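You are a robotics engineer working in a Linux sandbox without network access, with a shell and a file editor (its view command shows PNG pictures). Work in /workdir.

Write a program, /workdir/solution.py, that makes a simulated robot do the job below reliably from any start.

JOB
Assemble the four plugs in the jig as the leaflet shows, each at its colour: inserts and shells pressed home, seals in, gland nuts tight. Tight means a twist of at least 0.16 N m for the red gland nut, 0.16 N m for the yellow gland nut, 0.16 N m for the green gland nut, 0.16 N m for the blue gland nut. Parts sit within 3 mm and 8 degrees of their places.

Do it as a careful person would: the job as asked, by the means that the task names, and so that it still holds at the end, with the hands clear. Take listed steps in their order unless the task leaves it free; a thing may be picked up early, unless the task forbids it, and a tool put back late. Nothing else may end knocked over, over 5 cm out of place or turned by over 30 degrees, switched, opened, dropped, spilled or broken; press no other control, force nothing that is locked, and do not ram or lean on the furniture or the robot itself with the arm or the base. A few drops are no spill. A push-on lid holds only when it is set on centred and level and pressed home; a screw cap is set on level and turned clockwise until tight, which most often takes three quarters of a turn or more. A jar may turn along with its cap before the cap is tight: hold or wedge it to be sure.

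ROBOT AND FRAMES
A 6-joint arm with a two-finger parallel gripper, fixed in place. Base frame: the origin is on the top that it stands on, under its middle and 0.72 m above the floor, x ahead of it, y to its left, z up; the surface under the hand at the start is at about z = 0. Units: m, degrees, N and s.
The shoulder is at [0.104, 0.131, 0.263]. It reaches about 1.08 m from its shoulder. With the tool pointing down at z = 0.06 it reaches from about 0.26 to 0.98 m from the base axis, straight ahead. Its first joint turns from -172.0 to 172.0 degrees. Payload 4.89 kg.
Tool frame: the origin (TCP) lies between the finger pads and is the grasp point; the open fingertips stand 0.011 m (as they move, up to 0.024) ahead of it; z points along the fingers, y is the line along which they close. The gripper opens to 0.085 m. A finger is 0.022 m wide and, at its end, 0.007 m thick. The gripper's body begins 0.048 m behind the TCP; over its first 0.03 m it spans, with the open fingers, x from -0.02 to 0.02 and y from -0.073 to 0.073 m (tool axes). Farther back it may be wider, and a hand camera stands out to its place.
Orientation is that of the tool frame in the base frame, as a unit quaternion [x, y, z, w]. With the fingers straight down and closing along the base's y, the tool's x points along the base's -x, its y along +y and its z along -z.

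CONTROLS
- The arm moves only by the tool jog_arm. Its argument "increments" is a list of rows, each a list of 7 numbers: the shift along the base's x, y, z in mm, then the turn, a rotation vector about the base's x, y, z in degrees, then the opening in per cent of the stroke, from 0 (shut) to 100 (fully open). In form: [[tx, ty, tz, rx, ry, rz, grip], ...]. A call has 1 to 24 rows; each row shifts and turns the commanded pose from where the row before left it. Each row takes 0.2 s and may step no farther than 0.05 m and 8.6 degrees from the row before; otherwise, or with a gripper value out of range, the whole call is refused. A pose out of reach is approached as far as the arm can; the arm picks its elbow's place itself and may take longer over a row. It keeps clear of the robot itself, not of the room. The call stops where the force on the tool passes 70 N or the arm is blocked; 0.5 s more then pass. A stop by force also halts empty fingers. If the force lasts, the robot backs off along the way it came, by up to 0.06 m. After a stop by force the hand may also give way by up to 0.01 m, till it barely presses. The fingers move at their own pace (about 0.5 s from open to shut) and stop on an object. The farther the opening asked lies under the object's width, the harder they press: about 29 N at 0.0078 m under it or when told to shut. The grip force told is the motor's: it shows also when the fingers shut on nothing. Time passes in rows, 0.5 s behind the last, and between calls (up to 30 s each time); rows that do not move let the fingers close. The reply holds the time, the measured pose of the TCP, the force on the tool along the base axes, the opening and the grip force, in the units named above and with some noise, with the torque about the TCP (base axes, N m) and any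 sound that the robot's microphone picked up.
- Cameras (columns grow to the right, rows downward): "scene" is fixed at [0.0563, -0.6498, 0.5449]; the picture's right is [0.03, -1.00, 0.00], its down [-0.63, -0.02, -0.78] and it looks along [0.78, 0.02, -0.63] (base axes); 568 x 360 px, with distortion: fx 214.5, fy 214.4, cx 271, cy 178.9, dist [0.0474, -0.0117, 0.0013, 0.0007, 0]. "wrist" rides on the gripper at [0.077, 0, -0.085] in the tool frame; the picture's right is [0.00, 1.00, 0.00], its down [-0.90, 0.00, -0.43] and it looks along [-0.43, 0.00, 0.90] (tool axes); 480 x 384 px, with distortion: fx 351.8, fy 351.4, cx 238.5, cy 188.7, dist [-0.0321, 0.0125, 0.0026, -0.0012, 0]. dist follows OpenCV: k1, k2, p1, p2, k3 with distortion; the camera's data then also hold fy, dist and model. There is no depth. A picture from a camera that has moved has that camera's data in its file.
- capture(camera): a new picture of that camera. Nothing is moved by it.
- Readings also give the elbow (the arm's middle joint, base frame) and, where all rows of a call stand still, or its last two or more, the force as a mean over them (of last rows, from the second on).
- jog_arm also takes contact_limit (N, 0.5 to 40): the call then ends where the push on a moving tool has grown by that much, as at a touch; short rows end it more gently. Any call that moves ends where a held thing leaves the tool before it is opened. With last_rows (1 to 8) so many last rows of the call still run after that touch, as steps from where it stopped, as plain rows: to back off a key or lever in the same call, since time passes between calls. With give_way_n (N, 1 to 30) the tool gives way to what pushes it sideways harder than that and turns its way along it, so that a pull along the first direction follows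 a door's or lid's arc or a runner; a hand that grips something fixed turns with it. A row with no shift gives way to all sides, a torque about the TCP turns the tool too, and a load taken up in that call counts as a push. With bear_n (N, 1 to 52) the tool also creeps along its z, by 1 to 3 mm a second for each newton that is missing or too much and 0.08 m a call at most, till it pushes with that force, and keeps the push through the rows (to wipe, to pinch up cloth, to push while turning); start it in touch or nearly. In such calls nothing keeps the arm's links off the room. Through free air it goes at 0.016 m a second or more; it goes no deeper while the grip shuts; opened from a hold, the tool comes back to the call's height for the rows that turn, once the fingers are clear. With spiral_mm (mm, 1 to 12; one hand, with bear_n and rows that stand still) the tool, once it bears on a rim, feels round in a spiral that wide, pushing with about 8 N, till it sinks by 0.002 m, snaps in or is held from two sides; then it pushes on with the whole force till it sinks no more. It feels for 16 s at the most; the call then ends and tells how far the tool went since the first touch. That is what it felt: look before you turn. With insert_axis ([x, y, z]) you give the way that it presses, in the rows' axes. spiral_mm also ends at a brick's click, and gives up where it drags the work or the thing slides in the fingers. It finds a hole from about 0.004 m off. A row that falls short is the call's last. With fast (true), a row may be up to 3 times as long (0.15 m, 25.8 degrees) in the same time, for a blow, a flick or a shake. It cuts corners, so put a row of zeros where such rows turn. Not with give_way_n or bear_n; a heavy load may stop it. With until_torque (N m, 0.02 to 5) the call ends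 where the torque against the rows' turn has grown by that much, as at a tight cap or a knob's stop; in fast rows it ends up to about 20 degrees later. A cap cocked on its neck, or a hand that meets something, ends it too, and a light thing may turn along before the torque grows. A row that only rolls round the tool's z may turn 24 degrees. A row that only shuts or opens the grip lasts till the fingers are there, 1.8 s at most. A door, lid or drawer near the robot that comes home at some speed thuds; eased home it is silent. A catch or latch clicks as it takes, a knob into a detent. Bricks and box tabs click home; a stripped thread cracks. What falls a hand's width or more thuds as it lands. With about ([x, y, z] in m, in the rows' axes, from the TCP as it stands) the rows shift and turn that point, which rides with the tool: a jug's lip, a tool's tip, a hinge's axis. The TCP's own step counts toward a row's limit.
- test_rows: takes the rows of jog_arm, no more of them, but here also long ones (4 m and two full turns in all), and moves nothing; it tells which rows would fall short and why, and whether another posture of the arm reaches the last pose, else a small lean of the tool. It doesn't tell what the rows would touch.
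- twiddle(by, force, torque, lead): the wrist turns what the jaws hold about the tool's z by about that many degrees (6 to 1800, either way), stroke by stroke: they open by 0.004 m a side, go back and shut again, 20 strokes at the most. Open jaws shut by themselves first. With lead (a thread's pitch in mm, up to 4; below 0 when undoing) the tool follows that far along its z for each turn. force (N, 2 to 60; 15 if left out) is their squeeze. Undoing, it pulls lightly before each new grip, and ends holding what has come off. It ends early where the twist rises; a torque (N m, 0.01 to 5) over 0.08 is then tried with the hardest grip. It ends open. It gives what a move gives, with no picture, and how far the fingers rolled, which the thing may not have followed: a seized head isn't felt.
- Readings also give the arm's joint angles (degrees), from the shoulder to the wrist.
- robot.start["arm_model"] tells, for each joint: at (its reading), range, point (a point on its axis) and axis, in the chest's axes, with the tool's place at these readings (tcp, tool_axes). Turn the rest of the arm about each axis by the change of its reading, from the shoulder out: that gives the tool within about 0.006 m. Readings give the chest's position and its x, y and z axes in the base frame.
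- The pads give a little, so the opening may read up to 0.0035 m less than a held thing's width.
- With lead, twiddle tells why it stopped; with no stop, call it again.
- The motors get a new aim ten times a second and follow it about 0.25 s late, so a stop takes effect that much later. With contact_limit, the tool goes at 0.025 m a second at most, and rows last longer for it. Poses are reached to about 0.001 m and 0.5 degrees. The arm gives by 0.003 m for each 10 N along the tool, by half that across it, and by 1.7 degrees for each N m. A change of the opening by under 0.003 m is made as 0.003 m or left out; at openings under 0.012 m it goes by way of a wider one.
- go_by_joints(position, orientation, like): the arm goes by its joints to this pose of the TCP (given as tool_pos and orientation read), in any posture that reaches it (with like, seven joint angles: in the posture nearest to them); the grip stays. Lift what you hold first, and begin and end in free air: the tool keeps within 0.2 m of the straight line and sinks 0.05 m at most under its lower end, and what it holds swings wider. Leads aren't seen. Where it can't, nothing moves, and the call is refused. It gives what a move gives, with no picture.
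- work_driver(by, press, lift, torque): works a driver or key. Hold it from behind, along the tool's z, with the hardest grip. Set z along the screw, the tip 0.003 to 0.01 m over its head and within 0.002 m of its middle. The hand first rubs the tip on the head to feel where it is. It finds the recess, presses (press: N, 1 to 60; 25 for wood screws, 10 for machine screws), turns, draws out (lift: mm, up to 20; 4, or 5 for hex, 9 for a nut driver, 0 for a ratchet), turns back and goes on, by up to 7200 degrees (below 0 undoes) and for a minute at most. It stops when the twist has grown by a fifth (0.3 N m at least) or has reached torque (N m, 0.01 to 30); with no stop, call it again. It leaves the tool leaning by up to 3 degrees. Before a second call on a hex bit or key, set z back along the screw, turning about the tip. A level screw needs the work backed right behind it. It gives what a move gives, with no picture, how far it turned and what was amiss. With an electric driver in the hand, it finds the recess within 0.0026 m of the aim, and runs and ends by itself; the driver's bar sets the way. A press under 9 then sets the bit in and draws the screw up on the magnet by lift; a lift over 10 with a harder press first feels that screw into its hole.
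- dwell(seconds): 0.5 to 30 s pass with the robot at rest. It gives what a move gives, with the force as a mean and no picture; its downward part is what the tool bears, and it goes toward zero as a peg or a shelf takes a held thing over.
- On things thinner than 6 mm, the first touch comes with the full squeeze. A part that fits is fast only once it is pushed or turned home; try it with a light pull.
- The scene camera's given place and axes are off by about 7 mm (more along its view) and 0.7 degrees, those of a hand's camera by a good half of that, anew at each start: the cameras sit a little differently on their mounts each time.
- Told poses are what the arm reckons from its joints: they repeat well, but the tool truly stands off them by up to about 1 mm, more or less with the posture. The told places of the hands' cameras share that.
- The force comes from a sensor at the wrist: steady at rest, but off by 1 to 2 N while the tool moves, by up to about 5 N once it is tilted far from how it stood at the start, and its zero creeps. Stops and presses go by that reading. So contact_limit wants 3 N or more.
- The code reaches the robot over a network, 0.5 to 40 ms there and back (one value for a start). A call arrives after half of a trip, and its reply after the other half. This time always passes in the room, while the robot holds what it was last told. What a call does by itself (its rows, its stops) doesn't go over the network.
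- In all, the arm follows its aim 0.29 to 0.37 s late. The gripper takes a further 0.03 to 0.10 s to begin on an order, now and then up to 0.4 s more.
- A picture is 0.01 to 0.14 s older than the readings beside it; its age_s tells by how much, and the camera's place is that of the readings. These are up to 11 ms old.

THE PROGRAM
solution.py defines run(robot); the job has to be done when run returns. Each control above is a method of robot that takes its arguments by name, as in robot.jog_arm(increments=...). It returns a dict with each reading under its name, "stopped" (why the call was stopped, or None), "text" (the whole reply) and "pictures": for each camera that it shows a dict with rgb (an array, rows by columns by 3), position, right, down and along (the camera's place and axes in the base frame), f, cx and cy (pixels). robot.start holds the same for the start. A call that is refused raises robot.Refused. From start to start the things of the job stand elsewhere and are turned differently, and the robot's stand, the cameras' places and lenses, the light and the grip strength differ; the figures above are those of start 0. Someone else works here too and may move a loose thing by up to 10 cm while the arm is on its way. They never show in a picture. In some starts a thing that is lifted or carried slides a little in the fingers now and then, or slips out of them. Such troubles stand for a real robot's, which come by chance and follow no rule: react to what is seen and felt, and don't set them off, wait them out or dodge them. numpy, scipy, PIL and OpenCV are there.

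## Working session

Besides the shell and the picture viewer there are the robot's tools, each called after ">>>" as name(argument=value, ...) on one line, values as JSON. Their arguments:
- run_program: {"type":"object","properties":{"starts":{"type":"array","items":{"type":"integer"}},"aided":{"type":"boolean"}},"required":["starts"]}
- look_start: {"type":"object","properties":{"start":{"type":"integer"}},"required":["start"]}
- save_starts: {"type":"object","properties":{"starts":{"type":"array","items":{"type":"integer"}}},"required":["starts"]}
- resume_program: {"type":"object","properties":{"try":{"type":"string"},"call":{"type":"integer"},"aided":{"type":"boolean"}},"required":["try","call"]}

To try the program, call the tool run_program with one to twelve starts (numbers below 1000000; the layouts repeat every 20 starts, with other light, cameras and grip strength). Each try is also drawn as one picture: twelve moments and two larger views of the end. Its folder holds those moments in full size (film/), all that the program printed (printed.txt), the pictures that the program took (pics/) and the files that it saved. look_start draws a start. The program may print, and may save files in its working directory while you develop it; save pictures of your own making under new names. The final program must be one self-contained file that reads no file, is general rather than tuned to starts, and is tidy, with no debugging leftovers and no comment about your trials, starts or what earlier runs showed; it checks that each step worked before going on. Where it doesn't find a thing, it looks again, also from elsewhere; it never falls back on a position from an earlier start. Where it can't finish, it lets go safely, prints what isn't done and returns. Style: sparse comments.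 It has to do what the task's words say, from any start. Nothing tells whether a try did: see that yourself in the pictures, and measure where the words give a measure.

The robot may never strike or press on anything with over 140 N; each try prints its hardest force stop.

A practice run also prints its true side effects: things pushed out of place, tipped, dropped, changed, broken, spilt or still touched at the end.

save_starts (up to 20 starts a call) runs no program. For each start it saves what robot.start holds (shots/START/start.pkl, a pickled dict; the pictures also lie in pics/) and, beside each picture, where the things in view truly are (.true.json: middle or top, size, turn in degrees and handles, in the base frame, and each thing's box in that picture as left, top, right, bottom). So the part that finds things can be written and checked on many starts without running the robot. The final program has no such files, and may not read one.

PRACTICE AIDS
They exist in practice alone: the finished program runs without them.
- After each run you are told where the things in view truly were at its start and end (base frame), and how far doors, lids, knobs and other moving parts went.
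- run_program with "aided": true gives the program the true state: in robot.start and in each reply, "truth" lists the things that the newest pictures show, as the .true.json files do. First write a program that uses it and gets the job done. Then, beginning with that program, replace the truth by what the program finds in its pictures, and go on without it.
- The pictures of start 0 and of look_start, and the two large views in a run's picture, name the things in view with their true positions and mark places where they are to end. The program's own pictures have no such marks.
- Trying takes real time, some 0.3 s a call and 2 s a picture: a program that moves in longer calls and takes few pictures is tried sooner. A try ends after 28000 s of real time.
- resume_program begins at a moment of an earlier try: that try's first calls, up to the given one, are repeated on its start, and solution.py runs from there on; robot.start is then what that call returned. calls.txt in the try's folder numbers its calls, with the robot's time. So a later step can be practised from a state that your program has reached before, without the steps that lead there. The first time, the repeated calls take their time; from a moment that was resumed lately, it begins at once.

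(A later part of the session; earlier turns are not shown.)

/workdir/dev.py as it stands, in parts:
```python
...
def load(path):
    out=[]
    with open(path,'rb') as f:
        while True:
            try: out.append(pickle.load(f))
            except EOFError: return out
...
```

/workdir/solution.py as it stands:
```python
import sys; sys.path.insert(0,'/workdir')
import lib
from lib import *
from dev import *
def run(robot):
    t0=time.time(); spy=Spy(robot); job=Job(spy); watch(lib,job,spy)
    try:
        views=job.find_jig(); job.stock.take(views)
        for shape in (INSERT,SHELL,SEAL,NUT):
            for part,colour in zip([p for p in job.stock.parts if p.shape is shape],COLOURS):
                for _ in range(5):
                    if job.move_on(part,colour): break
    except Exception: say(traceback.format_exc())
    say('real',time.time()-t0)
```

```bash
cd /workdir; mv src/80_job.py tmp/old_job.py; grep -n ">> fit\|>> move_on\|!!" runs/016_start0/log.txt | tail -22; tail -75 runs/016_start0/log.txt | cut -c1-200 | head -62
```

```text
60:>> fit <578.8 -211.1 30.1 tilt 0.0 x@-45> call 67
91:>> move_on yellow insert yellow call 92
115:>> fit <631.1 -263.5 30.1 tilt 0.0 x@-45> call 110
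143:>> move_on green insert green call 132
167:>> fit <683.3 -315.9 30.1 tilt 0.0 x@-45> call 150
195:>> move_on blue insert blue call 172
220:>> fit <735.5 -368.3 30.1 tilt 0.0 x@-45> call 191
236:>> move_on red shell red call 201
267:>> move_on red shell red call 223
291:>> fit <578.8 -211.1 52.6 tilt 0.0 x@-0> call 241
315:>> move_on yellow shell yellow call 259
351:>> move_on yellow shell yellow call 285
375:>> fit <631.1 -263.5 52.6 tilt 0.0 x@-120> call 303
399:>> move_on green shell green call 321
423:>> fit <683.3 -315.9 52.6 tilt 0.0 x@-45> call 339
448:>> move_on blue shell blue call 358
472:>> fit <735.5 -368.3 52.6 tilt 0.0 x@-0> call 376
497:>> move_on seal red call 395
528:>> move_on seal red call 417
552:>> fit <578.8 -211.1 75.6 tilt 0.0 x@165> call 435
600:!! fit the seal does not go in
601:!! move_on the seal does not go in
== in hand [-0.3 -0.  25.3] lean 0.0 [0.57, 0.57, 0.55, 0.5, 0.5, 0.47, 0.38, 0.54] err [0.2 0.7 0.7] true tilt 1 yaw 80.0
<< check_hold 0.50
433 t=505 jog 24  [ 579.8 -211.2  120.1] F [0.3, 0.0, 0.4] T [0.02, 0.04, -0.01] gap 12.4 20.4 j6 -20.7 
>> check_hold call 434
435 capture check_hold
== in hand [-0.4 -0.  25.2] lean -0.0 [0.61, 0.51, 0.5, 0.49, 0.42, 0.56, 0.42, 0.52] err [-0.8  0.6  0.9] true tilt 1 yaw -115.0
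<< check_hold 0.10
<< carry (<578.8 -211.1 75.6 tilt 0.0 x@165>, True)
>> fit <578.8 -211.1 75.6 tilt 0.0 x@165> call 435
436 t=506 jog 2  [ 580.1 -211.5  111.3] F [0.2, 0.0, 0.3] T [0.02, 0.04, -0.01] gap 12.4 20.6 j6 -20.6 
437 t=507 jog 1  [ 580.1 -211.5  111.3] F [0.4, 0.1, 0.5] T [0.0, 0.07, 0.0] gap 12.4 20.7 j6 -20.6 
438 t=508 jog 4 {'contact_limit': 4} [ 579.8 -211.7  108.8] F [0.6, -0.2, 1.5] T [0.04, 0.14, 0.0] gap 12.4 21.1 j6 -20.6 stopped in row 3: the force on the tool changed by as much as was asked; the c
439 t=509 jog 1  [ 580.1 -211.6  111.6] F [0.0, -0.4, 0.0] T [0.06, 0.0, -0.01] gap 12.4 20.7 j6 -20.6 
440 t=510 jog 1  [ 581.1 -211.4  111.6] F [0.1, 0.1, -0.3] T [0.01, 0.02, 0.0] gap 12.4 20.7 j6 -20.6 
441 t=511 jog 4 {'contact_limit': 4} [ 581.  -211.3  109.3] F [1.1, 0.7, 0.9] T [-0.09, 0.16, -0.01] gap 12.4 20.9 j6 -20.5 stopped in row 3: the force on the tool changed by as much as was asked; the
442 t=512 jog 1  [ 580.9 -211.5  112.4] F [0.5, 0.4, -0.5] T [-0.04, 0.07, -0.01] gap 12.4 20.6 j6 -20.5 
443 t=513 jog 1  [ 581.  -210.2  111.9] F [0.2, -0.3, 0.1] T [0.06, 0.02, -0.01] gap 12.4 20.6 j6 -20.5 
444 t=514 jog 4 {'contact_limit': 4} [ 579.9 -210.3  108.7] F [-0.1, -0.4, 1.1] T [0.02, 0.06, 0.0] gap 12.4 20.9 j6 -20.5 stopped in row 4: the force on the tool changed by as much as was asked; the 
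445 t=515 jog 1  [ 580.8 -210.1  111.5] F [0.4, -0.2, 0.2] T [0.03, 0.06, -0.01] gap 12.4 20.3 j6 -20.5 
446 t=516 jog 1  [ 579.7 -210.5  111.5] F [0.4, 0.2, 0.6] T [-0.02, 0.03, 0.0] gap 12.4 20.7 j6 -20.5 
447 t=517 jog 4 {'contact_limit': 4} [ 579.1 -210.7  108. ] F [-0.2, -0.4, 0.1] T [-0.01, 0.04, 0.0] gap 12.4 20.7 j6 -20.6 stopped in row 4: the force on the tool changed by as much as was asked; the
448 t=518 jog 1  [ 579.2 -210.5  110.7] F [0.7, -0.1, 0.2] T [0.02, 0.11, -0.01] gap 12.4 21.0 j6 -20.6 
449 t=518 jog 1  [ 579.3 -211.4  110.9] F [0.3, 0.3, -0.2] T [-0.03, 0.04, 0.0] gap 12.4 20.7 j6 -20.7 
450 t=520 jog 4 {'contact_limit': 4} [ 578.9 -211.6  107.6] F [0.2, -0.2, 1.1] T [0.04, 0.07, -0.01] gap 12.4 20.9 j6 -20.7 stopped in row 3: the force on the tool changed by as much as was asked; the
451 t=520 jog 1  [ 578.8 -211.6  110.6] F [0.9, 0.4, 0.6] T [-0.06, 0.12, -0.02] gap 12.4 20.1 j6 -20.7 
452 t=521 jog 1  [ 579.2 -212.6  110.4] F [0.0, 0.6, -0.3] T [-0.08, -0.01, -0.02] gap 12.4 20.4 j6 -20.8 
453 t=522 jog 4 {'contact_limit': 4} [ 579.1 -212.6  108.2] F [0.2, -0.4, 1.2] T [0.09, 0.08, -0.01] gap 12.4 20.5 j6 -20.8 stopped in row 3: the force on the tool changed by as much as was asked; the
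454 t=523 jog 1  [ 579.  -212.3  111. ] F [-0.1, 0.2, 0.4] T [-0.01, -0.01, -0.01] gap 12.4 20.8 j6 -20.8 
455 t=524 jog 1  [ 580.2 -212.3  111. ] F [-0.2, -0.1, -0.1] T [0.02, -0.03, -0.01] gap 12.4 20.4 j6 -20.7 
456 t=525 jog 4 {'contact_limit': 4} [ 579.9 -212.1  108.7] F [-0.3, 0.7, -0.1] T [-0.06, 0.01, -0.01] gap 12.4 20.2 j6 -20.7 stopped in row 3: the force on the tool changed by as much as was asked; t
457 t=526 jog 1  [ 579.8 -212.   111.6] F [0.5, 0.2, 0.0] T [-0.02, 0.08, -0.02] gap 12.4 20.7 j6 -20.7 
458 t=527 jog 1  [ 581.9 -211.1  111.6] F [0.3, 0.0, 0.0] T [0.02, 0.05, -0.02] gap 12.4 20.6 j6 -20.5 
459 t=528 jog 4 {'contact_limit': 4} [ 581.8 -210.9  109.1] F [0.3, -0.1, 0.6] T [0.03, 0.06, -0.01] gap 12.4 20.5 j6 -20.5 stopped in row 3: the force on the tool changed by as much as was asked; the
460 t=529 jog 1  [ 582.  -211.1  112.2] F [0.3, -0.1, 0.3] T [0.03, 0.05, -0.01] gap 12.4 20.4 j6 -20.5 
461 t=529 jog 1  [ 580.8 -210.1  112.1] F [0.5, -0.2, -0.1] T [0.03, 0.06, -0.01] gap 12.4 21.2 j6 -20.4 
462 t=531 jog 4 {'contact_limit': 4} [ 581.  -210.1  109.1] F [0.0, -0.3, 1.0] T [0.05, 0.01, 0.0] gap 12.4 20.8 j6 -20.4 stopped in row 3: the force on the tool changed by as much as was asked; the c
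463 t=531 jog 1  [ 581.  -210.   112.1] F [0.6, 0.2, 0.0] T [-0.02, 0.08, -0.01] gap 12.4 20.7 j6 -20.4 
464 t=532 jog 1  [ 579.8 -209.6  112.1] F [0.3, 0.3, 0.1] T [-0.03, 0.02, -0.01] gap 12.4 20.3 j6 -20.5 
465 t=533 jog 4 {'contact_limit': 4} [ 579.4 -210.2  108.6] F [0.4, -0.8, 1.3] T [0.05, 0.13, 0.0] gap 12.4 20.7 j6 -20.5 stopped in row 4: the force on the tool changed by as much as was asked; the c
466 t=534 jog 1  [ 579.5 -210.   111.6] F [0.3, -0.7, -0.4] T [0.12, 0.04, -0.01] gap 12.4 20.6 j6 -20.5 
467 t=535 jog 1  [ 578.3 -210.1  111.6] F [-0.5, -0.3, 0.4] T [0.04, -0.07, 0.01] gap 12.4 20.9 j6 -20.6 
468 t=536 jog 4 {'contact_limit': 4} [ 578.5 -210.4  107.6] F [0.3, -0.2, 0.7] T [-0.03, 0.07, 0.0] gap 12.4 20.5 j6 -20.6 stopped in row 4: the force on the tool changed by as much as was asked; the 
469 t=537 jog 1  [ 578.5 -210.3  110.7] F [0.6, 0.5, -0.1] T [-0.06, 0.11, -0.01] gap 12.4 20.8 j6 -20.6 
470 t=538 jog 1  [ 577.4 -212.2  110.6] F [0.6, -0.3, -0.1] T [0.06, 0.11, 0.0] gap 12.4 20.1 j6 -20.8 
471 t=539 jog 4 {'contact_limit': 4} [ 577.8 -212.4  107.9] F [0.5, 0.6, 0.8] T [-0.01, 0.04, -0.01] gap 12.4 20.8 j6 -20.8 stopped in row 4: the force on the tool changed by as much as was asked; the
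472 t=540 jog 1  [ 578.  -212.2  110.9] F [0.2, 0.1, 0.4] T [0.0, 0.02, -0.02] gap 12.4 20.8 j6 -20.8 
473 t=541 jog 1  [ 579.  -213.1  110.7] F [0.4, 0.5, 0.2] T [-0.06, 0.07, -0.02] gap 12.4 20.4 j6 -20.8 
474 t=542 jog 4 {'contact_limit': 4} [ 579.  -213.1  108.8] F [0.5, 0.4, 1.3] T [0.0, 0.07, 0.0] gap 12.4 20.5 j6 -20.8 stopped in row 3: the force on the tool changed by as much as was asked; the com
475 t=543 jog 1  [ 579.1 -213.3  111.8] F [0.0, -0.1, 0.4] T [0.03, 0.01, 0.01] gap 12.4 20.5 j6 -20.8 
476 t=544 jog 1  [ 580.2 -213.2  111.9] F [0.0, -0.3, 0.2] T [0.04, 0.01, 0.0] gap 12.4 20.2 j6 -20.7 
477 t=545 jog 4 {'contact_limit': 4} [ 580.4 -213.1  109.1] F [0.7, 0.2, 0.8] T [0.01, 0.15, 0.0] gap 12.4 20.6 j6 -20.7 stopped in row 3: the force on the tool changed by as much as was asked; the co
478 t=545 jog 1  [ 580.4 -213.2  112. ] F [0.3, 0.3, 0.3] T [-0.02, 0.04, -0.01] gap 12.4 20.7 j6 -20.7 
479 t=546 jog 1  [ 581.2 -212.1  112.4] F [0.4, -0.1, -0.1] T [0.02, 0.07, 0.01] gap 12.4 20.2 j6 -20.6 
480 t=547 jog 4 {'contact_limit': 4} [ 581.2 -212.3  109.1] F [0.1, 0.1, 1.0] T [0.03, 0.06, -0.01] gap 12.4 21.2 j6 -20.6 stopped in row 3: the force on the tool changed by as much as was asked; the 
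481 t=548 jog 1  [ 581.3 -212.1  112.2] F [0.2, -0.1, 0.3] T [0.03, 0.05, 0.0] gap 12.4 20.3 j6 -20.6 
482 t=549 jog 1  [ 579.9 -210.9  119.8] F [0.5, 0.0, 0.5] T [0.03, 0.08, -0.01] gap 12.4 21.1 j6 -20.6 
!! fit the seal does not go in
!! move_on the seal does not go in
Traceback (most recent call last):
  File "solution.py", line 12, in run
    if job.move_on(part,colour): break
       ~~~~~~~~~~~^^^^^^^^^^^^^
```

```bash
cd /workdir; ls runs/016_start0 | head -50; ls shots | head -30; python3 -c "
import json
d=json.load(open('shots/0/pics/000_scene.true.json')) if False else None
"; ls shots/0 shots/0/pics
```

```text
calls.txt
film
film.png
hold_0062.jpg
hold_0067.jpg
hold_0106.jpg
hold_0110.jpg
hold_0146.jpg
hold_0150.jpg
hold_0186.jpg
hold_0191.jpg
hold_0215.jpg
hold_0219.jpg
hold_0237.jpg
hold_0241.jpg
hold_0273.jpg
hold_0277.jpg
hold_0281.jpg
hold_0299.jpg
hold_0303.jpg
hold_0335.jpg
hold_0339.jpg
hold_0372.jpg
hold_0376.jpg
hold_0409.jpg
hold_0413.jpg
hold_0431.jpg
hold_0435.jpg
log.txt
pics
printed.txt
shots.pkl
solution.py
0
1
10
11
12
13
14
15
16
17
18
19
2
3
4
5
6
7
8
9
shots/0:
pics
start.pkl

shots/0/pics:
000_scene.json
000_scene.png
000_scene.true.json
000_wrist.json
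000_wrist.png
000_wrist.true.json
```

```bash
cd /workdir; python3 -c "
from dev import *
S=load('runs/016_start0/shots.pkl')
for t in S[-1]['truth']: print({k:v for k,v in t.items() if k not in('box',)})
print(S[-1]['tool_pos'])
"; grep -l -i seal runs/0{06,07,08,09,10,11,12}*/solution.py; ls runs/008_start2
```

```text
{'name': 'cord seal', 'centre': [0.581, -0.212, 0.094], 'size': [0.013, 0.013, 0.018], 'yaw': -115.0, 'tilt': 1, 'foot_top_z': [0.085, 0.104]}
{'name': 'red pin insert', 'centre': [0.579, -0.211, 0.029], 'size': [0.037, 0.037, 0.044], 'yaw': 134.0, 'tilt': 0, 'foot_top_z': [0.007, 0.051]}
{'name': 'red plug shell', 'centre': [0.579, -0.211, 0.053], 'size': [0.038, 0.038, 0.044], 'yaw': -132.0, 'tilt': 0, 'foot_top_z': [0.031, 0.075]}
{'name': 'red gland nut', 'centre': [0.494, 0.03, 0.011], 'size': [0.028, 0.028, 0.022], 'yaw': 43.0, 'tilt': 0, 'foot_top_z': [0.0, 0.022]}
{'name': 'yellow pin insert', 'centre': [0.631, -0.264, 0.029], 'size': [0.037, 0.037, 0.044], 'yaw': 135.0, 'tilt': 0, 'foot_top_z': [0.007, 0.051]}
{'name': 'yellow plug shell', 'centre': [0.631, -0.264, 0.053], 'size': [0.038, 0.038, 0.044], 'yaw': -167.0, 'tilt': 0, 'foot_top_z': [0.031, 0.075]}
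{'name': 'yellow gland nut', 'centre': [0.637, -0.04, 0.011], 'size': [0.028, 0.028, 0.022], 'yaw': -178.0, 'tilt': 0, 'foot_top_z': [0.0, 0.022]}
{'name': 'green pin insert', 'centre': [0.684, -0.316, 0.029], 'size': [0.037, 0.037, 0.044], 'yaw': 135.0, 'tilt': 0, 'foot_top_z': [0.007, 0.051]}
{'name': 'green plug shell', 'centre': [0.684, -0.316, 0.053], 'size': [0.038, 0.038, 0.044], 'yaw': 0.0, 'tilt': 0, 'foot_top_z': [0.031, 0.075]}
{'name': 'green gland nut', 'centre': [0.539, -0.106, 0.011], 'size': [0.028, 0.028, 0.022], 'yaw': 154.0, 'tilt': 0, 'foot_top_z': [0.0, 0.022]}
{'name': 'blue pin insert', 'centre': [0.736, -0.368, 0.029], 'size': [0.037, 0.037, 0.044], 'yaw': 135.0, 'tilt': 0, 'foot_top_z': [0.007, 0.051]}
{'name': 'blue plug shell', 'centre': [0.736, -0.368, 0.053], 'size': [0.038, 0.038, 0.044], 'yaw': -145.0, 'tilt': 0, 'foot_top_z': [0.031, 0.075]}
{'name': 'blue gland nut', 'centre': [0.6, 0.09, 0.011], 'size': [0.028, 0.028, 0.022], 'yaw': -105.0, 'tilt': 0, 'foot_top_z': [0.0, 0.022]}
{'name': 'slotted block', 'centre': [0.446, -0.219, 0.012], 'size': [0.124, 0.124, 0.024], 'yaw': -7.0, 'tilt': 0, 'foot_top_z': [0.0, 0.024]}
{'name': 'plug leaflet', 'centre': [0.872, -0.077, 0.133], 'size': [0.42, 0.193, 0.265], 'yaw': -44.0, 'tilt': 0, 'foot_top_z': [0.0, 0.265]}
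{'name': 'white lead', 'centre': [0.289, 0.043, 0.003], 'corners': [[0.32, -0.015, 0.002], [0.347, 0.011, 0.002], [0.25, 0.119, 0.007], [0.212, 0.083, 0.008]], 'top_z': 0.008}
[0.5798, -0.2112, 0.1201]
runs/008_start2/solution.py
calls.txt
film
film.png
log.pkl
log.txt
p01_held.png
p02_above.png
p03_free.png
p04_held.png
p05_above.png
p06_free.png
pics
printed.txt
solution.py
```

```bash
cd /workdir; cat runs/008_start2/solution.py | head -60; head -60 runs/008_start2/log.txt | cut -c1-220
```

```text
import sys; sys.path.insert(0,'/workdir')
from exp import *
def run(robot):
    a=A2(robot,55)
    S=np.array([0.2098,-0.5196+0.111]); JZ=0.026
    def pick(xy,yaw,ztip,w):
        a.move([a.cp[0],a.cp[1],0.15]); a.move([*xy,0.15],Rdown(yaw),grip=(w+16)/.85); a.move([*xy,ztip+tip(w)],step=.02); a.show('at')
        a.hold(3,grip=max(0,(w-9)/.85)); a.show('shut'); a.pic('held'); a.move([*xy,0.15],step=.02); a.show('up')
    def down(n,st,lim):
        for i in range(n):
            a.jog([[0,0,-st,0,0,0,a.grip]]+[[0,0,0,0,0,0,a.grip]]*2); a.show('down')
            if a.last['force'][2]>lim: break
    pick([0.1,-0.726],0,0.008,38)
    z=JZ+0.004+0.008+tip(38)
    a.move([*S,0.15],Rdown(0)); a.move([*S,z+0.024],step=.02); a.show('above'); a.pic('above',['red plug'])
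    down(4,4,30); down(14,2,35)
    a.hold(3,grip=62); a.rel(40); a.pic('free',['red plug'])
    pick([0.324,-0.6],0,0.011,13)
    z=JZ+0.004+0.044+0.011+tip(13)
    a.move([*S,0.15],Rdown(0)); a.move([*S,z+0.004],step=.02); a.show('above'); a.pic('above',['seal'])
    down(12,2,12)
    a.hold(3,grip=30); a.rel(30); a.pic('free',['seal'])
at [  99.9 -725.6   31.1] [0.1 0.  0.3] F [0.1, 0.2, 0.4] T [-0.02, 0.03, 0.02] op 54.3 0.0 | 
shut [  99.9 -725.6   31.2] [ 0.  -0.1  0.3] F [-0.1, 0.3, 0.3] T [-0.02, 0.0, 0.02] op 37.5 39.9 | 
up [ 100.1 -725.7  149.8] [0.  0.  0.3] F [0.2, 0.0, -0.8] T [0.02, 0.04, -0.01] op 37.5 39.9 | 
above [ 210.  -407.4   85. ] [0.  0.  0.3] F [-0.1, -0.4, 0.3] T [0.07, 0.0, 0.02] op 37.5 40.5 | 
down [ 210.  -407.7   80.9] [0.  0.  0.3] F [0.1, -0.4, 0.0] T [0.05, 0.03, 0.01] op 37.5 40.0 | 
down [ 210.  -407.8   76.7] [0.  0.  0.3] F [0.1, -0.2, 0.2] T [0.03, 0.02, 0.02] op 37.5 39.6 | 
down [ 209.8 -407.8   72.6] [0.  0.  0.3] F [0.5, -0.1, -0.1] T [0.02, 0.08, 0.02] op 37.5 39.9 | 
down [ 209.7 -408.2   69.2] [-0.1  0.   0.3] F [-0.9, -1.8, 0.2] T [0.01, -0.01, 0.01] op 37.5 39.6 | 
down [ 209.9 -408.2   67.9] [-0.2  0.1  0.2] F [-1.6, -3.2, 1.5] T [-0.1, 0.04, 0.02] op 37.5 40.3 | 
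down [ 209.8 -408.3   65. ] [0.  0.  0.3] F [0.3, -0.7, 0.6] T [0.0, 0.1, 0.01] op 37.5 40.2 | 
down [ 210.  -408.5   63.4] [-0.2  0.   0.3] F [-0.6, -2.6, 1.7] T [-0.04, 0.12, 0.01] op 37.5 40.5 | 
down [ 209.9 -408.5   62.8] [-0.1  0.   0.3] F [-1.2, -1.9, 3.1] T [-0.05, 0.03, 0.01] op 37.5 40.0 | 
down [ 209.7 -408.6   62.6] [-0.1 -0.2  0.3] F [1.2, 0.5, 11.4] T [0.04, -0.05, 0.0] op 37.5 40.5 | 
down [ 210.  -408.7   62.6] [-0.2  0.   0.3] F [-1.1, 0.5, 14.0] T [0.03, 0.03, 0.0] op 37.5 39.6 | 
down [ 209.8 -408.9   61.8] [-0.1  0.   0.3] F [-2.2, 1.8, 20.1] T [0.1, 0.01, 0.02] op 37.5 40.7 | heard: snap
down [ 209.6 -408.7   61.1] [-0.2 -0.1  0.6] F [-0.1, 1.6, 24.2] T [0.11, -0.05, 0.15] op 37.5 39.7 | 
down [ 209.9 -408.8   59.3] [-0.1  0.   0.7] F [-1.9, 2.9, 24.7] T [0.1, 0.03, 0.22] op 37.5 40.1 | 
down [ 209.8 -408.8   58.2] [-0.2 -0.1  0.7] F [0.2, 1.3, 25.5] T [0.1, -0.01, 0.23] op 37.5 39.9 | 
down [ 209.9 -408.8   55.9] [-0.2 -0.1  0.7] F [0.4, 1.6, 26.7] T [0.1, 0.02, 0.22] op 37.5 39.9 | 
down [ 209.8 -408.8   54.3] [-0.2 -0.1  0.7] F [1.0, 2.0, 26.9] T [0.16, 0.11, 0.22] op 37.5 40.0 | 
down [ 209.8 -408.7   52.7] [-0.2 -0.1  0.7] F [1.1, 2.8, 27.7] T [0.12, 0.11, 0.22] op 37.5 39.7 | 
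down [ 209.8 -408.9   51.9] [-0.2 -0.1  0.7] F [0.6, 4.1, 32.3] T [0.13, 0.06, 0.21] op 37.5 40.1 | 
at [ 323.7 -599.1   35.7] [-0.1 -0.1  0.2] F [0.3, 0.0, 0.8] T [0.01, 0.06, 0.01] op 29.1 0.1 | 
shut [ 323.7 -599.1   35.7] [-0.1 -0.1  0.2] F [0.3, -0.2, 0.7] T [0.03, 0.05, 0.01] op 12.3 26.8 | 
up [ 323.5 -598.6  149.9] [-0.1 -0.1  0.2] F [0.6, 0.1, -0.2] T [0.0, 0.1, 0.0] op 12.3 26.6 | 
above [ 209.8 -408.1  113.3] [-0.1 -0.1  0.3] F [0.1, -0.3, 0.6] T [0.06, 0.03, 0.01] op 12.3 26.5 | 
down [ 209.7 -408.   111.4] [-0.1 -0.1  0.2] F [0.1, -0.5, 0.5] T [0.08, 0.02, 0.01] op 12.3 26.0 | 
down [ 209.7 -408.   109.3] [-0.1 -0.1  0.2] F [0.1, 0.0, 0.5] T [0.01, 0.01, 0.0] op 12.3 26.5 | 
down [ 209.7 -408.   108. ] [-0.2 -0.1  0.2] F [-0.5, -0.4, 2.4] T [-0.02, 0.02, 0.01] op 12.3 26.7 | 
down [ 209.6 -408.2  107.6] [-0.3  0.   0.2] F [-1.6, -1.8, 5.3] T [-0.03, 0.09, 0.01] op 12.3 26.7 | 
down [ 209.4 -408.5  104.7] [-0.3  0.   0.2] F [-1.4, -3.1, 3.2] T [-0.08, 0.11, 0.0] op 12.3 26.5 | 
down [ 209.6 -408.4  102.5] [-0.3  0.   0.2] F [-1.5, -2.8, 3.4] T [-0.08, 0.09, 0.02] op 12.3 26.9 | 
down [ 209.6 -408.5  101.5] [-0.3  0.   0.2] F [-1.7, -1.4, 6.9] T [-0.12, 0.07, 0.0] op 12.3 26.4 | 
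down [ 209.6 -408.6  101.5] [-0.3  0.   0.2] F [-1.5, -0.2, 12.2] T [-0.07, 0.1, 0.0] op 12.3 26.9 | 
```

```bash
cd /workdir; cat runs/012_start2/solution.py | head -50; cut -c1-190 runs/012_start2/log.txt | head -70
```

```text
import sys,time; sys.path.insert(0,'/workdir')
from exp import *
def run(robot):
    a=A2(robot,20); a.show('start')
    def tr():
        r=robot.capture(camera='wrist'); say([ (t['name'][4:],t['centre'][2],t['yaw'],t['tilt']) for t in r['truth'] if t['name'].startswith('red')])
    def sync(p,R):
        a.last=robot.go_by_joints(position=list(p),orientation=list(R.as_quat())); a.p=np.array(a.last['tool_pos']); a.R=Rot.from_quat(a.last['orientation']); a.cp=np.array(p); a.cR=R; a.show('sync'); say(a.last['joint angles'])
    a.hold(3,grip=48); a.rel(40)
    S=[.2102,-.4090]; z=0.1024
    for k,opt in enumerate([dict(),dict(bear_n=10),dict(give_way_n=1.5),dict(bear_n=10,give_way_n=1.5),dict(bear_n=10,give_way_n=1.5),dict(bear_n=10,give_way_n=1.5)]):
        say('=====',opt)
        sync([*S,0.14],Rdown(0)); a.jog([[0,0,0,0,0,80/4,a.grip]]*4); a.move([*S,z],step=.01); a.show('at'); say(a.last['joint angles'])
        a.hold(3,grip=28); a.show('grip')
        for i in range(3):
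            try: a.jog([[0,0,-1.5*20/360*('bear_n' not in opt and 'give_way_n' not in opt),0,0,-20,a.grip]]*5,until_torque=0.2,**opt); a.show('turn')
            except robot.Refused as e: say('refused',e); break
            if a.last['stopped']: break
        say(a.last['joint angles'])
        z=a.p[2]; a.hold(3,grip=48); a.show('open'); a.jog([[0,0,20,0,0,0,48]]*2); tr(); 
        a.jog([[0,0,0,0,0,20,48]]*10)
start [ 209.3 -408.9  102.4] [0.3 0.2 0.2] F [0.4, 1.0, 6.1] T [0.09, 0.1, 0.02] op 27.7 39.8 | 
===== {}
sync [ 210.2 -409.1  139.9] [0.3 0.2 0.2] F [0.5, 0.0, -0.1] T [0.0, 0.09, 0.0] op 40.3 0.1 | 
[-87.6, 8.7, 0.0, 131.4, 139.8, 90.2, -87.9]
at [ 210.2 -409.1  102.1] [ 0.2 -0.1 80. ] F [0.4, -0.3, 0.4] T [0.05, 0.07, 0.02] op 40.3 0.0 | 
[-87.7, 14.3, 0.0, 133.2, 147.3, 90.1, -167.7]
grip [ 210.1 -409.1  102.2] [ 0.1  0.  80. ] F [0.3, -0.3, 0.5] T [0.06, 0.09, 0.01] op 28.0 19.6 | 
turn [ 209.8 -408.8  101.6] [  0.1   0.  -19.9] F [0.2, 0.3, 0.3] T [0.0, 0.07, 0.05] op 28.0 20.0 | 
turn [ 210.1 -408.7  100.9] [   0.     0.  -119.9] F [0.1, 0.1, 0.6] T [0.02, -0.01, 0.04] op 28.0 19.1 | 
turn [ 210.1 -408.9  100.4] [  0.1  -0.  140.2] F [0.6, -0.8, 0.6] T [0.08, 0.1, 0.04] op 28.0 19.8 | 
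[-87.7, 14.5, 0.0, 133.4, 147.8, 90.0, 132.1]
open [ 210.2 -408.9  100.4] [  0.1  -0.  140.1] F [0.5, -0.4, 0.6] T [0.05, 0.09, 0.02] op 41.2 0.0 | 
[('pin insert', 0.029, -91.0, 0), ('plug shell', 0.053, 52.0, 0), ('gland nut', 0.081, -39.0, 0)]
===== {'bear_n': 10}
sync [ 210.3 -408.7  139.7] [0. 0. 0.] F [0.7, -0.2, 0.4] T [0.03, 0.1, 0.01] op 41.2 0.0 | 
[-87.7, 8.6, 0.0, 131.7, 140.3, 90.0, -87.7]
at [ 210.6 -408.9  100.6] [ 0.1 -0.1 79.9] F [0.8, -0.9, 0.7] T [0.13, 0.12, 0.02] op 41.2 0.0 | 
[-87.7, 14.4, 0.0, 133.4, 147.8, 90.0, -167.6]
grip [ 210.2 -408.9  100.7] [ 0.   0.  79.9] F [0.3, -0.7, 0.8] T [0.1, 0.08, 0.01] op 28.0 18.8 | 
turn [ 210.1 -409.2  100.1] [  0.    0.  -20.1] F [0.3, 2.2, 8.7] T [0.07, 0.12, 0.05] op 28.0 19.1 | 
turn [ 210.1 -408.9   99.6] [  -0.1    0.3 -119.6] F [0.6, 2.7, 9.3] T [0.07, 0.1, 0.04] op 28.0 19.0 | 
turn [ 210.1 -409.    98.9] [  0.1  -0.1 140.4] F [0.2, 2.4, 8.8] T [0.05, 0.11, 0.03] op 28.0 18.9 | 
[-87.7, 14.8, 0.0, 133.3, 147.9, 90.0, 131.9]
open [ 210.1 -409.    98.9] [ -0.   -0.1 140.2] F [0.6, 0.0, 0.7] T [0.01, 0.08, 0.01] op 41.2 0.1 | 
[('pin insert', 0.029, -91.0, 0), ('plug shell', 0.053, 52.0, 0), ('gland nut', 0.08, 22.0, 0)]
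===== {'give_way_n': 1.5}
sync [ 210.5 -409.1  140.4] [ 0.2 -0.2  0. ] F [0.6, -0.3, -0.4] T [0.05, 0.07, 0.01] op 41.2 0.0 | 
[-87.8, 8.6, 0.0, 131.5, 139.9, 89.8, -87.8]
at [ 210.4 -409.1   99.2] [ 0.2  0.  79.8] F [0.4, 0.0, 0.8] T [0.0, 0.05, 0.03] op 41.2 0.0 | 
[-87.6, 14.7, 0.0, 133.2, 147.7, 90.1, -167.5]
grip [ 209.9 -409.    99.3] [ 0.  -0.1 79.8] F [-0.9, 0.6, 0.8] T [0.06, 0.11, 0.02] op 28.0 19.6 | 
turn [ 209.9 -408.8   98.7] [  0.   -0.1 -19.9] F [0.7, 0.0, 0.4] T [0.06, 0.12, 0.05] op 28.0 18.7 | 
turn [ 210.1 -408.5   98.2] [   0.    -0.1 -119.7] F [0.4, -0.7, 0.5] T [0.09, 0.08, 0.05] op 28.0 19.4 | 
turn [ 210.1 -408.6   97.8] [ -0.    0.3 140.2] F [0.5, -0.3, 1.0] T [0.03, 0.07, 0.04] op 28.0 18.9 | 
[-87.7, 14.9, 0.0, 133.7, 148.8, 90.0, 132.1]
open [ 210.2 -408.6   99.1] [ -0.    0.3 140.2] F [0.5, 0.1, 0.9] T [-0.01, 0.07, 0.01] op 41.2 0.0 | 
[('pin insert', 0.029, -91.0, 0), ('plug shell', 0.053, 52.0, 0), ('gland nut', 0.078, 82.0, 0)]
===== {'bear_n': 10, 'give_way_n': 1.5}
sync [ 210.4 -408.7  139.9] [-0.1  0.3 -0.1] F [0.1, -0.5, -0.1] T [0.08, 0.02, 0.01] op 41.2 0.1 | 
[-87.6, 8.6, 0.0, 131.6, 140.3, 90.3, -87.4]
at [ 210.5 -409.1   98.4] [ 0.1  0.1 79.8] F [0.2, -0.4, 1.2] T [0.04, 0.03, 0.0] op 41.2 0.2 | 
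[-87.6, 14.8, 0.0, 133.5, 148.3, 90.2, -167.4]
grip [ 210.2 -409.1   98.1] [ 0.1  0.1 79.8] F [-0.1, -0.2, 1.0] T [0.03, 0.02, 0.0] op 28.0 19.6 | 
turn [ 210.  -408.9   97.4] [  0.    0.1 -19.8] F [0.3, 2.2, 8.6] T [0.05, 0.15, 0.04] op 28.0 19.1 | 
turn [ 210.2 -408.8   96.9] [   0.    -0.1 -120.1] F [-0.3, 2.2, 9.1] T [0.09, 0.12, 0.04] op 28.0 18.9 | 
turn [ 209.9 -408.7   93.8] [ -0.3   0.3 167.4] F [-0.4, -2.3, 0.6] T [0.08, 0.09, -0.09] op 28.0 21.7 | stopped in row 5: the torque grew by the amount asked; the commanded pose is now the 
[-87.9, 15.4, 0.0, 134.0, 149.6, 89.8, 104.7]
open [ 210.2 -408.9   94.9] [ -0.3   0.3 171.5] F [0.4, -0.5, 0.5] T [0.07, 0.05, 0.0] op 40.3 0.0 | 
[('pin insert', 0.029, -91.0, 0), ('plug shell', 0.053, 52.0, 0), ('gland nut', 0.077, -165.0, 0)]
===== {'bear_n': 10, 'give_way_n': 1.5}
sync [ 210.3 -408.9  139.9] [ 0.  -0.2  0.1] F [0.4, -0.2, -0.3] T [0.03, 0.04, 0.01] op 40.3 0.1 | 
[-87.9, 8.6, 0.0, 131.7, 140.3, 89.8, -88.0]
at [ 210.4 -409.2   93.9] [ 0.1 -0.1 80. ] F [0.2, -0.3, 0.6] T [0.05, 0.03, 0.02] op 40.3 0.0 | 
[-87.8, 15.6, 0.0, 133.5, 148.8, 89.9, -167.7]
grip [ 210.1 -409.1   93.9] [ 0.1 -0.1 80. ] F [0.3, -1.7, 0.6] T [0.02, 0.08, 0.06] op 27.7 20.0 | 
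turn [ 210.1 -408.6   90. ] [ 0.  -0.2 25.1] F [0.9, -0.9, 0.9] T [-0.05, 0.12, -0.05] op 27.7 19.2 | stopped in row 5: the torque grew by the amount asked; the commanded pose is now the mea
[-87.8, 16.1, 0.0, 133.8, 149.8, 89.8, -113.0]
open [ 210.2 -408.7   90.9] [ 0.  -0.2 25.7] F [0.5, -0.3, 0.5] T [0.05, 0.06, 0.01] op 40.9 0.1 | 
[('pin insert', 0.029, -91.0, 0), ('plug shell', 0.053, 52.0, 0), ('gland nut', 0.077, -165.0, 0)]
===== {'bear_n': 10, 'give_way_n': 1.5}
sync [ 210.3 -408.9  139.9] [-0.1 -0.2 -0.1] F [0.2, -0.2, 0.0] T [0.05, 0.03, 0.01] op 40.9 0.0 | 
[-87.8, 8.6, 0.0, 131.7, 140.3, 89.8, -87.7]
at [ 210.2 -409.3   90.1] [ 0.1 -0.1 79.9] F [0.5, -0.4, 1.5] T [0.06, 0.06, 0.02] op 40.9 0.0 | 
[-87.8, 16.2, 0.0, 133.6, 149.5, 89.9, -167.7]
grip [ 209.9 -409.3   90.2] [ 0.1 -0.1 80. ] F [0.0, -0.1, 1.5] T [0.06, 0.11, 0.05] op 27.7 19.1 | 
turn [ 210.1 -408.9   88.1] [ 0.  -0.1 48.9] F [0.2, -0.4, 0.7] T [0.07, 0.02, -0.1] op 28.0 21.1 | stopped in row 3: the torque grew by the amount asked; the commanded pose is now the measu
[-87.8, 16.4, 0.0, 133.8, 150.2, 90.0, -136.7]
open [ 209.9 -409.1   89. ] [ 0.  -0.1 50.7] F [0.4, -0.1, 0.7] T [0.03, 0.04, 0.02] op 41.2 0.2 | 
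[('pin insert', 0.029, -91.0, 0), ('plug shell', 0.053, 52.0, 0), ('gland nut', 0.077, -165.0, 0)]
```

```bash
cd /workdir; grep -A22 ">> fit" runs/016_start11/log.txt | tail -24 | cut -c1-170; grep -B1 -A8 "fit <" runs/016_start11/log.txt | tail -3 | cut -c1-170; tail -30 runs/016_start11/log.txt | head -3| cut -c1-170
```

```text
>> fit <590.9 -208.4 30.4 tilt 0.0 x@-180> call 147
148 t=179 jog 2  [ 591.1 -207.3   79.2] F [0.3, 0.4, 0.2] T [-0.07, 0.05, 0.01] gap 30.9 25.0 j6 -125.6 
149 t=180 jog 1  [ 591.2 -207.4   79.3] F [0.1, 0.5, 0.2] T [-0.08, 0.02, 0.02] gap 30.9 24.7 j6 -125.6 
150 t=181 jog 8 {'contact_limit': 4} [ 591.2 -208.2   69.9] F [1.1, -0.3, -1.7] T [-0.11, 0.0, -0.1] gap 30.9 24.8 j6 -125.5 stopped in row 5: the force on the tool chang
151 t=182 jog 1  [ 590.7 -207.7   73.8] F [0.6, 0.8, 0.0] T [-0.12, 0.08, -0.01] gap 30.9 24.4 j6 -125.7 
152 t=183 jog 1  [ 592.  -207.9   73.9] F [0.1, 0.5, 0.6] T [-0.08, 0.03, 0.01] gap 30.9 24.9 j6 -125.6 
153 t=184 jog 6 {'contact_limit': 4} [ 591.8 -207.8   73. ] F [-0.4, 0.3, -0.1] T [-0.14, 0.08, 0.0] gap 30.9 24.9 j6 -125.6 stopped in row 2: the force on the tool chang
154 t=185 jog 1  [ 591.7 -207.9   76.9] F [0.0, 0.2, -0.1] T [-0.03, 0.01, 0.0] gap 30.9 24.8 j6 -125.6 
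155 t=186 jog 1  [ 591.6 -206.9   76.7] F [-0.2, 0.6, -0.2] T [-0.08, -0.02, 0.01] gap 30.9 25.0 j6 -125.5 
156 t=187 jog 7 {'contact_limit': 4} [ 591.6 -207.4   73.6] F [0.5, 0.4, 0.1] T [-0.1, 0.11, 0.0] gap 30.9 24.5 j6 -125.6 stopped in row 4: the force on the tool changed 
157 t=188 jog 1  [ 591.8 -206.7   76.9] F [0.7, 0.8, 0.1] T [-0.12, 0.1, -0.01] gap 30.9 24.1 j6 -125.5 
158 t=189 jog 1  [ 590.6 -206.7   76.9] F [0.5, 0.8, -0.2] T [-0.1, 0.08, -0.01] gap 30.9 25.3 j6 -125.6 
159 t=190 jog 7 {'contact_limit': 4} [ 591.2 -207.7   69.8] F [0.6, -0.1, -1.8] T [-0.12, -0.09, -0.11] gap 30.9 24.7 j6 -125.4 stopped in row 5: the force on the tool ch
160 t=191 jog 1  [ 590.5 -206.9   73.7] F [2.2, 1.4, 0.9] T [-0.08, -0.06, 0.01] gap 30.9 25.2 j6 -125.4 
161 t=192 jog 1  [ 590.2 -207.4   74.1] F [1.4, 2.5, 1.3] T [-0.02, -0.16, 0.02] gap 30.9 24.7 j6 -125.5 
162 t=193 jog 6 {'contact_limit': 4} [ 590.2 -207.3   74.4] F [2.2, 0.5, 0.4] T [-0.09, -0.05, 0.0] gap 30.9 24.6 j6 -125.4 stopped in row 3: the force on the tool change
163 t=194 jog 1  [ 589.7 -207.5   76.9] F [0.6, 0.6, -0.1] T [-0.08, 0.09, 0.0] gap 30.9 24.3 j6 -125.4 
164 t=195 jog 1  [ 590.  -208.3   76.7] F [0.5, 0.7, 0.4] T [-0.1, 0.09, 0.0] gap 30.9 24.8 j6 -125.5 
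165 t=196 jog 8 {'contact_limit': 4} [ 590.3 -207.9   74.5] F [0.5, 0.6, 0.2] T [-0.08, 0.07, 0.01] gap 30.9 24.9 j6 -125.4 stopped in row 3: the force on the tool change
166 t=197 jog 1  [ 590.1 -208.8   78.1] F [-0.1, 0.6, 0.1] T [-0.08, -0.02, 0.0] gap 30.9 25.1 j6 -125.5 
167 t=198 jog 1  [ 591.5 -208.6   78. ] F [0.1, 0.9, -0.3] T [-0.13, 0.02, 0.01] gap 30.9 24.7 j6 -125.4 
168 t=199 jog 8 {'contact_limit': 4} [ 591.5 -208.4   74.1] F [0.4, 0.7, 0.0] T [-0.09, 0.05, 0.0] gap 30.9 24.9 j6 -125.4 stopped in row 4: the force on the tool changed
169 t=200 jog 1  [ 591.5 -208.6   77.4] F [0.0, 1.1, -0.4] T [-0.16, 0.0, -0.01] gap 30.9 24.5 j6 -125.4 
153 t=184 jog 6 {'contact_limit': 4} [ 591.8 -207.8   73. ] F [-0.4, 0.3, -0.1] T [-0.14, 0.08, 0.0] gap 30.9 24.9 j6 -125.6 stopped in row 2: the force on the tool chang
154 t=185 jog 1  [ 591.7 -207.9   76.9] F [0.0, 0.2, -0.1] T [-0.03, 0.01, 0.0] gap 30.9 24.8 j6 -125.6 
155 t=186 jog 1  [ 591.6 -206.9   76.7] F [-0.2, 0.6, -0.2] T [-0.08, -0.02, 0.01] gap 30.9 25.0 j6 -125.5 
184 t=215 jog 1  [ 589.2 -208.1   78.1] F [0.7, 0.7, -0.2] T [-0.1, 0.11, 0.0] gap 30.9 24.9 j6 -125.3 
185 t=216 jog 1  [ 589.7 -209.5   78.1] F [0.4, 0.6, -0.5] T [-0.09, 0.08, 0.0] gap 30.9 24.7 j6 -125.4 
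186 t=217 jog 8 {'contact_limit': 4} [ 589.7 -209.9   75.2] F [0.4, 0.8, 0.8] T [-0.12, 0.06, 0.01] gap 30.9 24.2 j6 -125.5 stopped in row 4: the force on the tool change
```

```bash
cd /workdir; grep -h -o "stopped in row.*" runs/016_start*/log.txt | sed 's/row [0-9]*/row N/' | sort | uniq -c; grep -h "heard" runs/016_start*/log.txt | sed 's/.*j6 [-0-9.]* //' | sort | uniq -c; python3 -c "
import pickle
s=pickle.load(open('shots/0/start.pkl','rb')); print(s.keys())"
```

```text
    108 stopped in row N: the force on the tool changed by as much as was asked; the commanded pose now lies on the row's line, as far along as the tool got
      4 stopped in row N: the held thing left the tool; the commanded pose is now the measured one
     18 heard: snap
dict_keys(['stopped', 'text', 'time', 'tool_pos', 'orientation', 'force', 'wrist_torque', 'opening', 'grasp_force', 'joint angles', 'elbow', 'chest position', 'chest axes', 'pictures', 'arm_model'])
```

```bash
cd /workdir; for s in 0 2 9; do echo start $s; grep -A7 ">> fit" runs/016_start$s/log.txt | grep -v "^--" | cut -c1-125 | head -24; done
```

```text
start 0
>> fit <578.8 -211.1 30.1 tilt 0.0 x@-45> call 67
68 t=102 jog 2  [ 579.  -211.    73.6] F [1.1, 0.1, 0.1] T [0.0, 0.15, 0.02] gap 30.9 28.5 j6 -111.0 
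69 t=103 jog 1  [ 579.1 -211.    73.7] F [0.9, 0.3, 0.1] T [-0.04, 0.12, 0.02] gap 30.9 28.0 j6 -111.0 
70 t=105 jog 8 {'contact_limit': 4} [ 578.7 -211.4   66.5] F [0.2, -0.8, -0.2] T [-0.06, 0.05, 0.01] gap 30.9 29.0 j6 -111.1 
71 t=105 jog 1  [ 578.6 -211.3   69.3] F [1.0, -2.9, -1.2] T [-0.15, 0.13, 0.04] gap 30.9 28.4 j6 -111.0 
72 t=106 jog 1  [ 578.9 -211.5   69.2] F [-1.8, -1.7, 0.7] T [-0.04, 0.19, 0.03] gap 30.9 28.2 j6 -111.0 
73 t=107 jog 6 {'contact_limit': 4} [ 579.  -211.5   68.7] F [0.7, -0.6, -0.4] T [-0.05, 0.23, 0.03] gap 30.9 28.2 j6 -111.0 
74 t=108 jog 1  [ 580.4 -211.    72. ] F [0.5, -1.2, -0.1] T [0.14, 0.11, 0.0] gap 30.9 28.3 j6 -110.6 
>> fit <631.1 -263.5 30.1 tilt 0.0 x@-45> call 110
111 t=148 jog 2  [ 631.8 -263.7   76.5] F [0.3, 0.1, 0.7] T [-0.01, 0.05, 0.02] gap 30.4 28.0 j6 -96.8 
112 t=149 jog 1  [ 631.8 -263.7   76.7] F [0.7, -0.1, 0.1] T [0.01, 0.1, 0.02] gap 30.4 27.6 j6 -96.8 
113 t=150 jog 8 {'contact_limit': 4} [ 631.4 -264.4   71.7] F [0.7, 0.0, 0.1] T [-0.07, 0.14, 0.01] gap 30.4 28.5 j6 -96.9 st
114 t=151 jog 1  [ 631.1 -264.2   74.8] F [1.2, 0.4, -0.3] T [-0.05, 0.18, 0.02] gap 30.4 28.2 j6 -96.9 
115 t=152 jog 1  [ 632.2 -264.3   74.9] F [0.4, 0.4, -0.1] T [-0.05, 0.05, 0.01] gap 30.4 29.0 j6 -96.8 
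116 t=153 jog 7 {'contact_limit': 4} [ 632.  -264.3   72.8] F [-0.1, -0.2, 0.4] T [0.03, 0.04, 0.01] gap 30.4 28.3 j6 -96.8 s
117 t=154 jog 1  [ 632.9 -264.2   75.7] F [0.5, -0.1, -0.2] T [0.01, 0.07, 0.0] gap 30.4 28.4 j6 -96.8 
>> fit <683.3 -315.9 30.1 tilt 0.0 x@-45> call 150
151 t=196 jog 2  [ 684.  -316.5   77.4] F [1.0, 0.0, 0.5] T [0.0, 0.15, 0.02] gap 30.4 27.9 j6 -96.7 
152 t=197 jog 1  [ 684.  -316.5   77.6] F [0.9, 0.0, 0.7] T [0.0, 0.12, 0.02] gap 30.4 28.2 j6 -96.7 
153 t=198 jog 8 {'contact_limit': 4} [ 683.8 -316.3   68.5] F [-0.4, 0.2, -0.3] T [0.0, 0.07, 0.01] gap 30.4 28.6 j6 -96.7 st
154 t=199 jog 1  [ 684.2 -316.2   70.7] F [-2.4, 0.3, -0.8] T [-0.05, 0.19, 0.03] gap 30.4 28.7 j6 -96.7 
155 t=200 jog 1  [ 684.2 -316.2   70.7] F [-2.8, 0.0, -0.9] T [-0.01, 0.12, 0.02] gap 30.4 28.2 j6 -96.7 
156 t=201 jog 6 {'contact_limit': 4} [ 684.3 -316.4   70. ] F [-3.5, -0.2, 0.2] T [0.11, 0.2, 0.02] gap 30.4 28.0 j6 -96.6 st
157 t=202 jog 1  [ 684.2 -316.4   71.8] F [-3.9, 0.6, -0.8] T [-0.06, 0.18, -0.03] gap 30.4 28.0 j6 -96.6 
start 2
>> fit <210.1 -408.5 30.3 tilt 0.0 x@-90> call 85
86 t=131 jog 2  [ 214.4 -410.2   78.9] F [1.1, -0.2, 0.4] T [0.04, 0.18, 0.03] gap 30.8 40.4 j6 117.2 
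87 t=132 jog 1  [ 214.4 -410.2   78.9] F [1.0, -0.1, 0.4] T [0.01, 0.17, 0.02] gap 30.8 40.1 j6 117.2 
88 t=133 jog 8 {'contact_limit': 4} [ 214.3 -409.9   74.9] F [-0.2, -0.6, 0.3] T [-0.05, 0.15, 0.01] gap 30.8 40.2 j6 117.4 s
89 t=134 jog 1  [ 214.2 -410.1   78.2] F [0.7, 0.0, -0.5] T [-0.01, 0.1, 0.01] gap 30.8 39.7 j6 117.1 
90 t=135 jog 1  [ 215.6 -409.9   78.1] F [0.7, 0.5, -0.1] T [-0.07, 0.11, 0.0] gap 30.8 40.4 j6 117.3 
91 t=136 jog 7 {'contact_limit': 4} [ 215.6 -409.9   76.1] F [0.9, 0.4, 1.0] T [-0.03, 0.15, 0.02] gap 30.8 40.7 j6 117.3 sto
92 t=137 jog 1  [ 215.3 -409.9   79.3] F [0.8, -0.4, -0.3] T [0.04, 0.11, 0.03] gap 30.8 40.1 j6 117.3 
>> fit <210.0 -482.5 30.3 tilt 0.0 x@-90> call 128
129 t=178 jog 2  [ 209.6 -481.8   85.5] F [1.2, 0.3, 0.9] T [-0.02, 0.22, 0.0] gap 30.5 39.6 j6 -62.3 
130 t=178 jog 1  [ 209.6 -481.8   85.5] F [1.1, 0.2, 0.8] T [-0.02, 0.2, 0.0] gap 30.5 40.1 j6 -62.3 
131 t=181 jog 8 {'contact_limit': 4} [ 209.4 -482.2   64.7] F [1.2, -0.1, 1.5] T [-0.01, 0.19, 0.0] gap 30.5 40.1 j6 -62.3 st
>> push 26 . call 131
132 t=182 jog 2  [ 209.2 -482.2   64.6] F [1.0, 0.9, 6.1] T [0.03, 0.15, 0.01] gap 30.5 39.9 j6 -62.4 
133 t=183 jog 2  [ 209.1 -482.3   64.4] F [1.4, 2.9, 14.2] T [0.09, 0.11, -0.01] gap 30.5 39.8 j6 -62.4 
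134 t=184 jog 2  [ 209.2 -482.2   64.3] F [0.6, 2.4, 19.1] T [0.11, 0.13, -0.01] gap 30.5 40.0 j6 -62.4 
>> fit <209.8 -556.5 30.3 tilt 0.0 x@-90> call 157
158 t=214 jog 2  [ 210.8 -556.4   78.6] F [0.7, -0.8, 0.7] T [0.13, 0.08, 0.01] gap 30.8 40.5 j6 16.5 
159 t=215 jog 1  [ 210.8 -556.5   78.7] F [0.8, -0.6, 0.7] T [0.09, 0.09, 0.02] gap 30.8 39.9 j6 16.5 
160 t=217 jog 8 {'contact_limit': 4} [ 210.3 -557.2   57.3] F [0.2, 0.1, 1.8] T [0.01, 0.04, 0.02] gap 30.8 40.2 j6 16.4 stop
>> push 26 . call 160
161 t=218 jog 2  [ 210.4 -557.1   57.2] F [-1.4, -0.4, 5.4] T [-0.04, 0.03, 0.01] gap 30.8 40.1 j6 16.5 
162 t=220 jog 2  [ 210.3 -557.2   57. ] F [-0.6, 3.5, 13.7] T [0.06, 0.02, 0.02] gap 30.8 40.3 j6 16.5 
163 t=221 jog 2  [ 210.2 -557.2   56.9] F [0.9, 2.1, 17.6] T [0.02, 0.04, 0.03] gap 30.8 40.4 j6 16.4 
start 9
>> fit <260.3 -458.8 30.8 tilt 0.0 x@-90> call 67
68 t=105 jog 2  [ 260.3 -458.2   78.2] F [-0.5, 0.3, 0.1] T [-0.01, -0.08, -0.01] gap 30.4 43.3 j6 41.0 
69 t=106 jog 1  [ 260.3 -458.2   78.3] F [-0.6, 0.7, -0.4] T [-0.08, -0.08, -0.01] gap 30.4 43.3 j6 41.0 
70 t=108 jog 8 {'contact_limit': 4} [ 260.4 -458.7   59. ] F [-0.3, 0.1, 1.1] T [0.0, -0.04, 0.02] gap 30.4 43.3 j6 41.0 stop
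>> push 26 . call 70
71 t=109 jog 2  [ 260.4 -458.8   58.9] F [-0.4, 1.0, 5.4] T [0.03, -0.04, 0.02] gap 30.4 43.4 j6 41.0 
72 t=110 jog 2  [ 260.4 -458.8   58.8] F [-1.1, 3.5, 13.4] T [0.12, -0.06, 0.01] gap 30.4 42.9 j6 41.1 
73 t=112 jog 2  [ 260.5 -458.8   58.7] F [-1.8, 2.5, 18.2] T [0.09, 0.03, 0.01] gap 30.4 43.3 j6 41.1 
>> fit <260.0 -532.8 30.8 tilt 0.0 x@-90> call 95
96 t=139 jog 2  [ 261.2 -535.5   80.2] F [-0.7, 0.0, -0.1] T [0.0, -0.11, 0.01] gap 30.7 43.0 j6 -23.7 
97 t=140 jog 1  [ 261.2 -535.6   80.1] F [-0.4, 0.0, -0.1] T [0.02, -0.06, 0.0] gap 30.7 42.7 j6 -23.7 
98 t=141 jog 8 {'contact_limit': 4} [ 261.6 -535.9   75.8] F [-0.8, 0.4, -1.3] T [-0.07, -0.14, 0.01] gap 30.7 42.9 j6 -23.7 
99 t=142 jog 1  [ 261.7 -535.7   78.8] F [-0.3, -0.5, 0.1] T [0.11, -0.05, 0.0] gap 30.7 43.3 j6 -23.7 
100 t=143 jog 1  [ 262.6 -536.    78.6] F [0.0, -0.1, -0.2] T [0.03, -0.02, -0.01] gap 30.7 43.1 j6 -23.6 
101 t=144 jog 8 {'contact_limit': 4} [ 262.3 -536.    76. ] F [-1.4, 0.6, -0.2] T [0.01, -0.12, 0.02] gap 30.7 43.4 j6 -23.6 
102 t=145 jog 1  [ 262.4 -535.9   78.8] F [0.1, -0.5, -0.7] T [0.06, 0.02, 0.0] gap 30.7 42.6 j6 -23.6 
>> fit <259.8 -606.8 30.8 tilt 0.0 x@90> call 164
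165 t=229 jog 2  [ 248.9 -606.9   76.8] F [-0.3, -0.3, 0.5] T [0.03, 0.03, 0.01] gap 30.7 43.0 j6 73.9 
166 t=230 jog 1  [ 249.  -606.9   76.9] F [0.1, -0.5, 0.7] T [0.05, 0.1, 0.04] gap 30.7 43.2 j6 73.9 
167 t=231 jog 8 {'contact_limit': 4} [ 249.4 -606.9   71.8] F [0.0, -0.9, -0.6] T [0.08, -0.14, 0.07] gap 30.7 43.5 j6 74.1 s
168 t=232 jog 1  [ 248.6 -606.7   75.6] F [-0.1, -1.2, 0.4] T [0.11, 0.05, 0.12] gap 30.7 43.2 j6 73.9 
169 t=233 jog 1  [ 249.7 -606.9   75.8] F [-0.3, -0.9, 0.2] T [0.07, 0.01, 0.06] gap 30.7 43.4 j6 74.0 
170 t=235 jog 7 {'contact_limit': 4} [ 249.9 -606.8   57.1] F [-0.3, -0.5, 1.8] T [0.04, -0.01, 0.07] gap 30.7 43.6 j6 74.0 s
<< fit False
```

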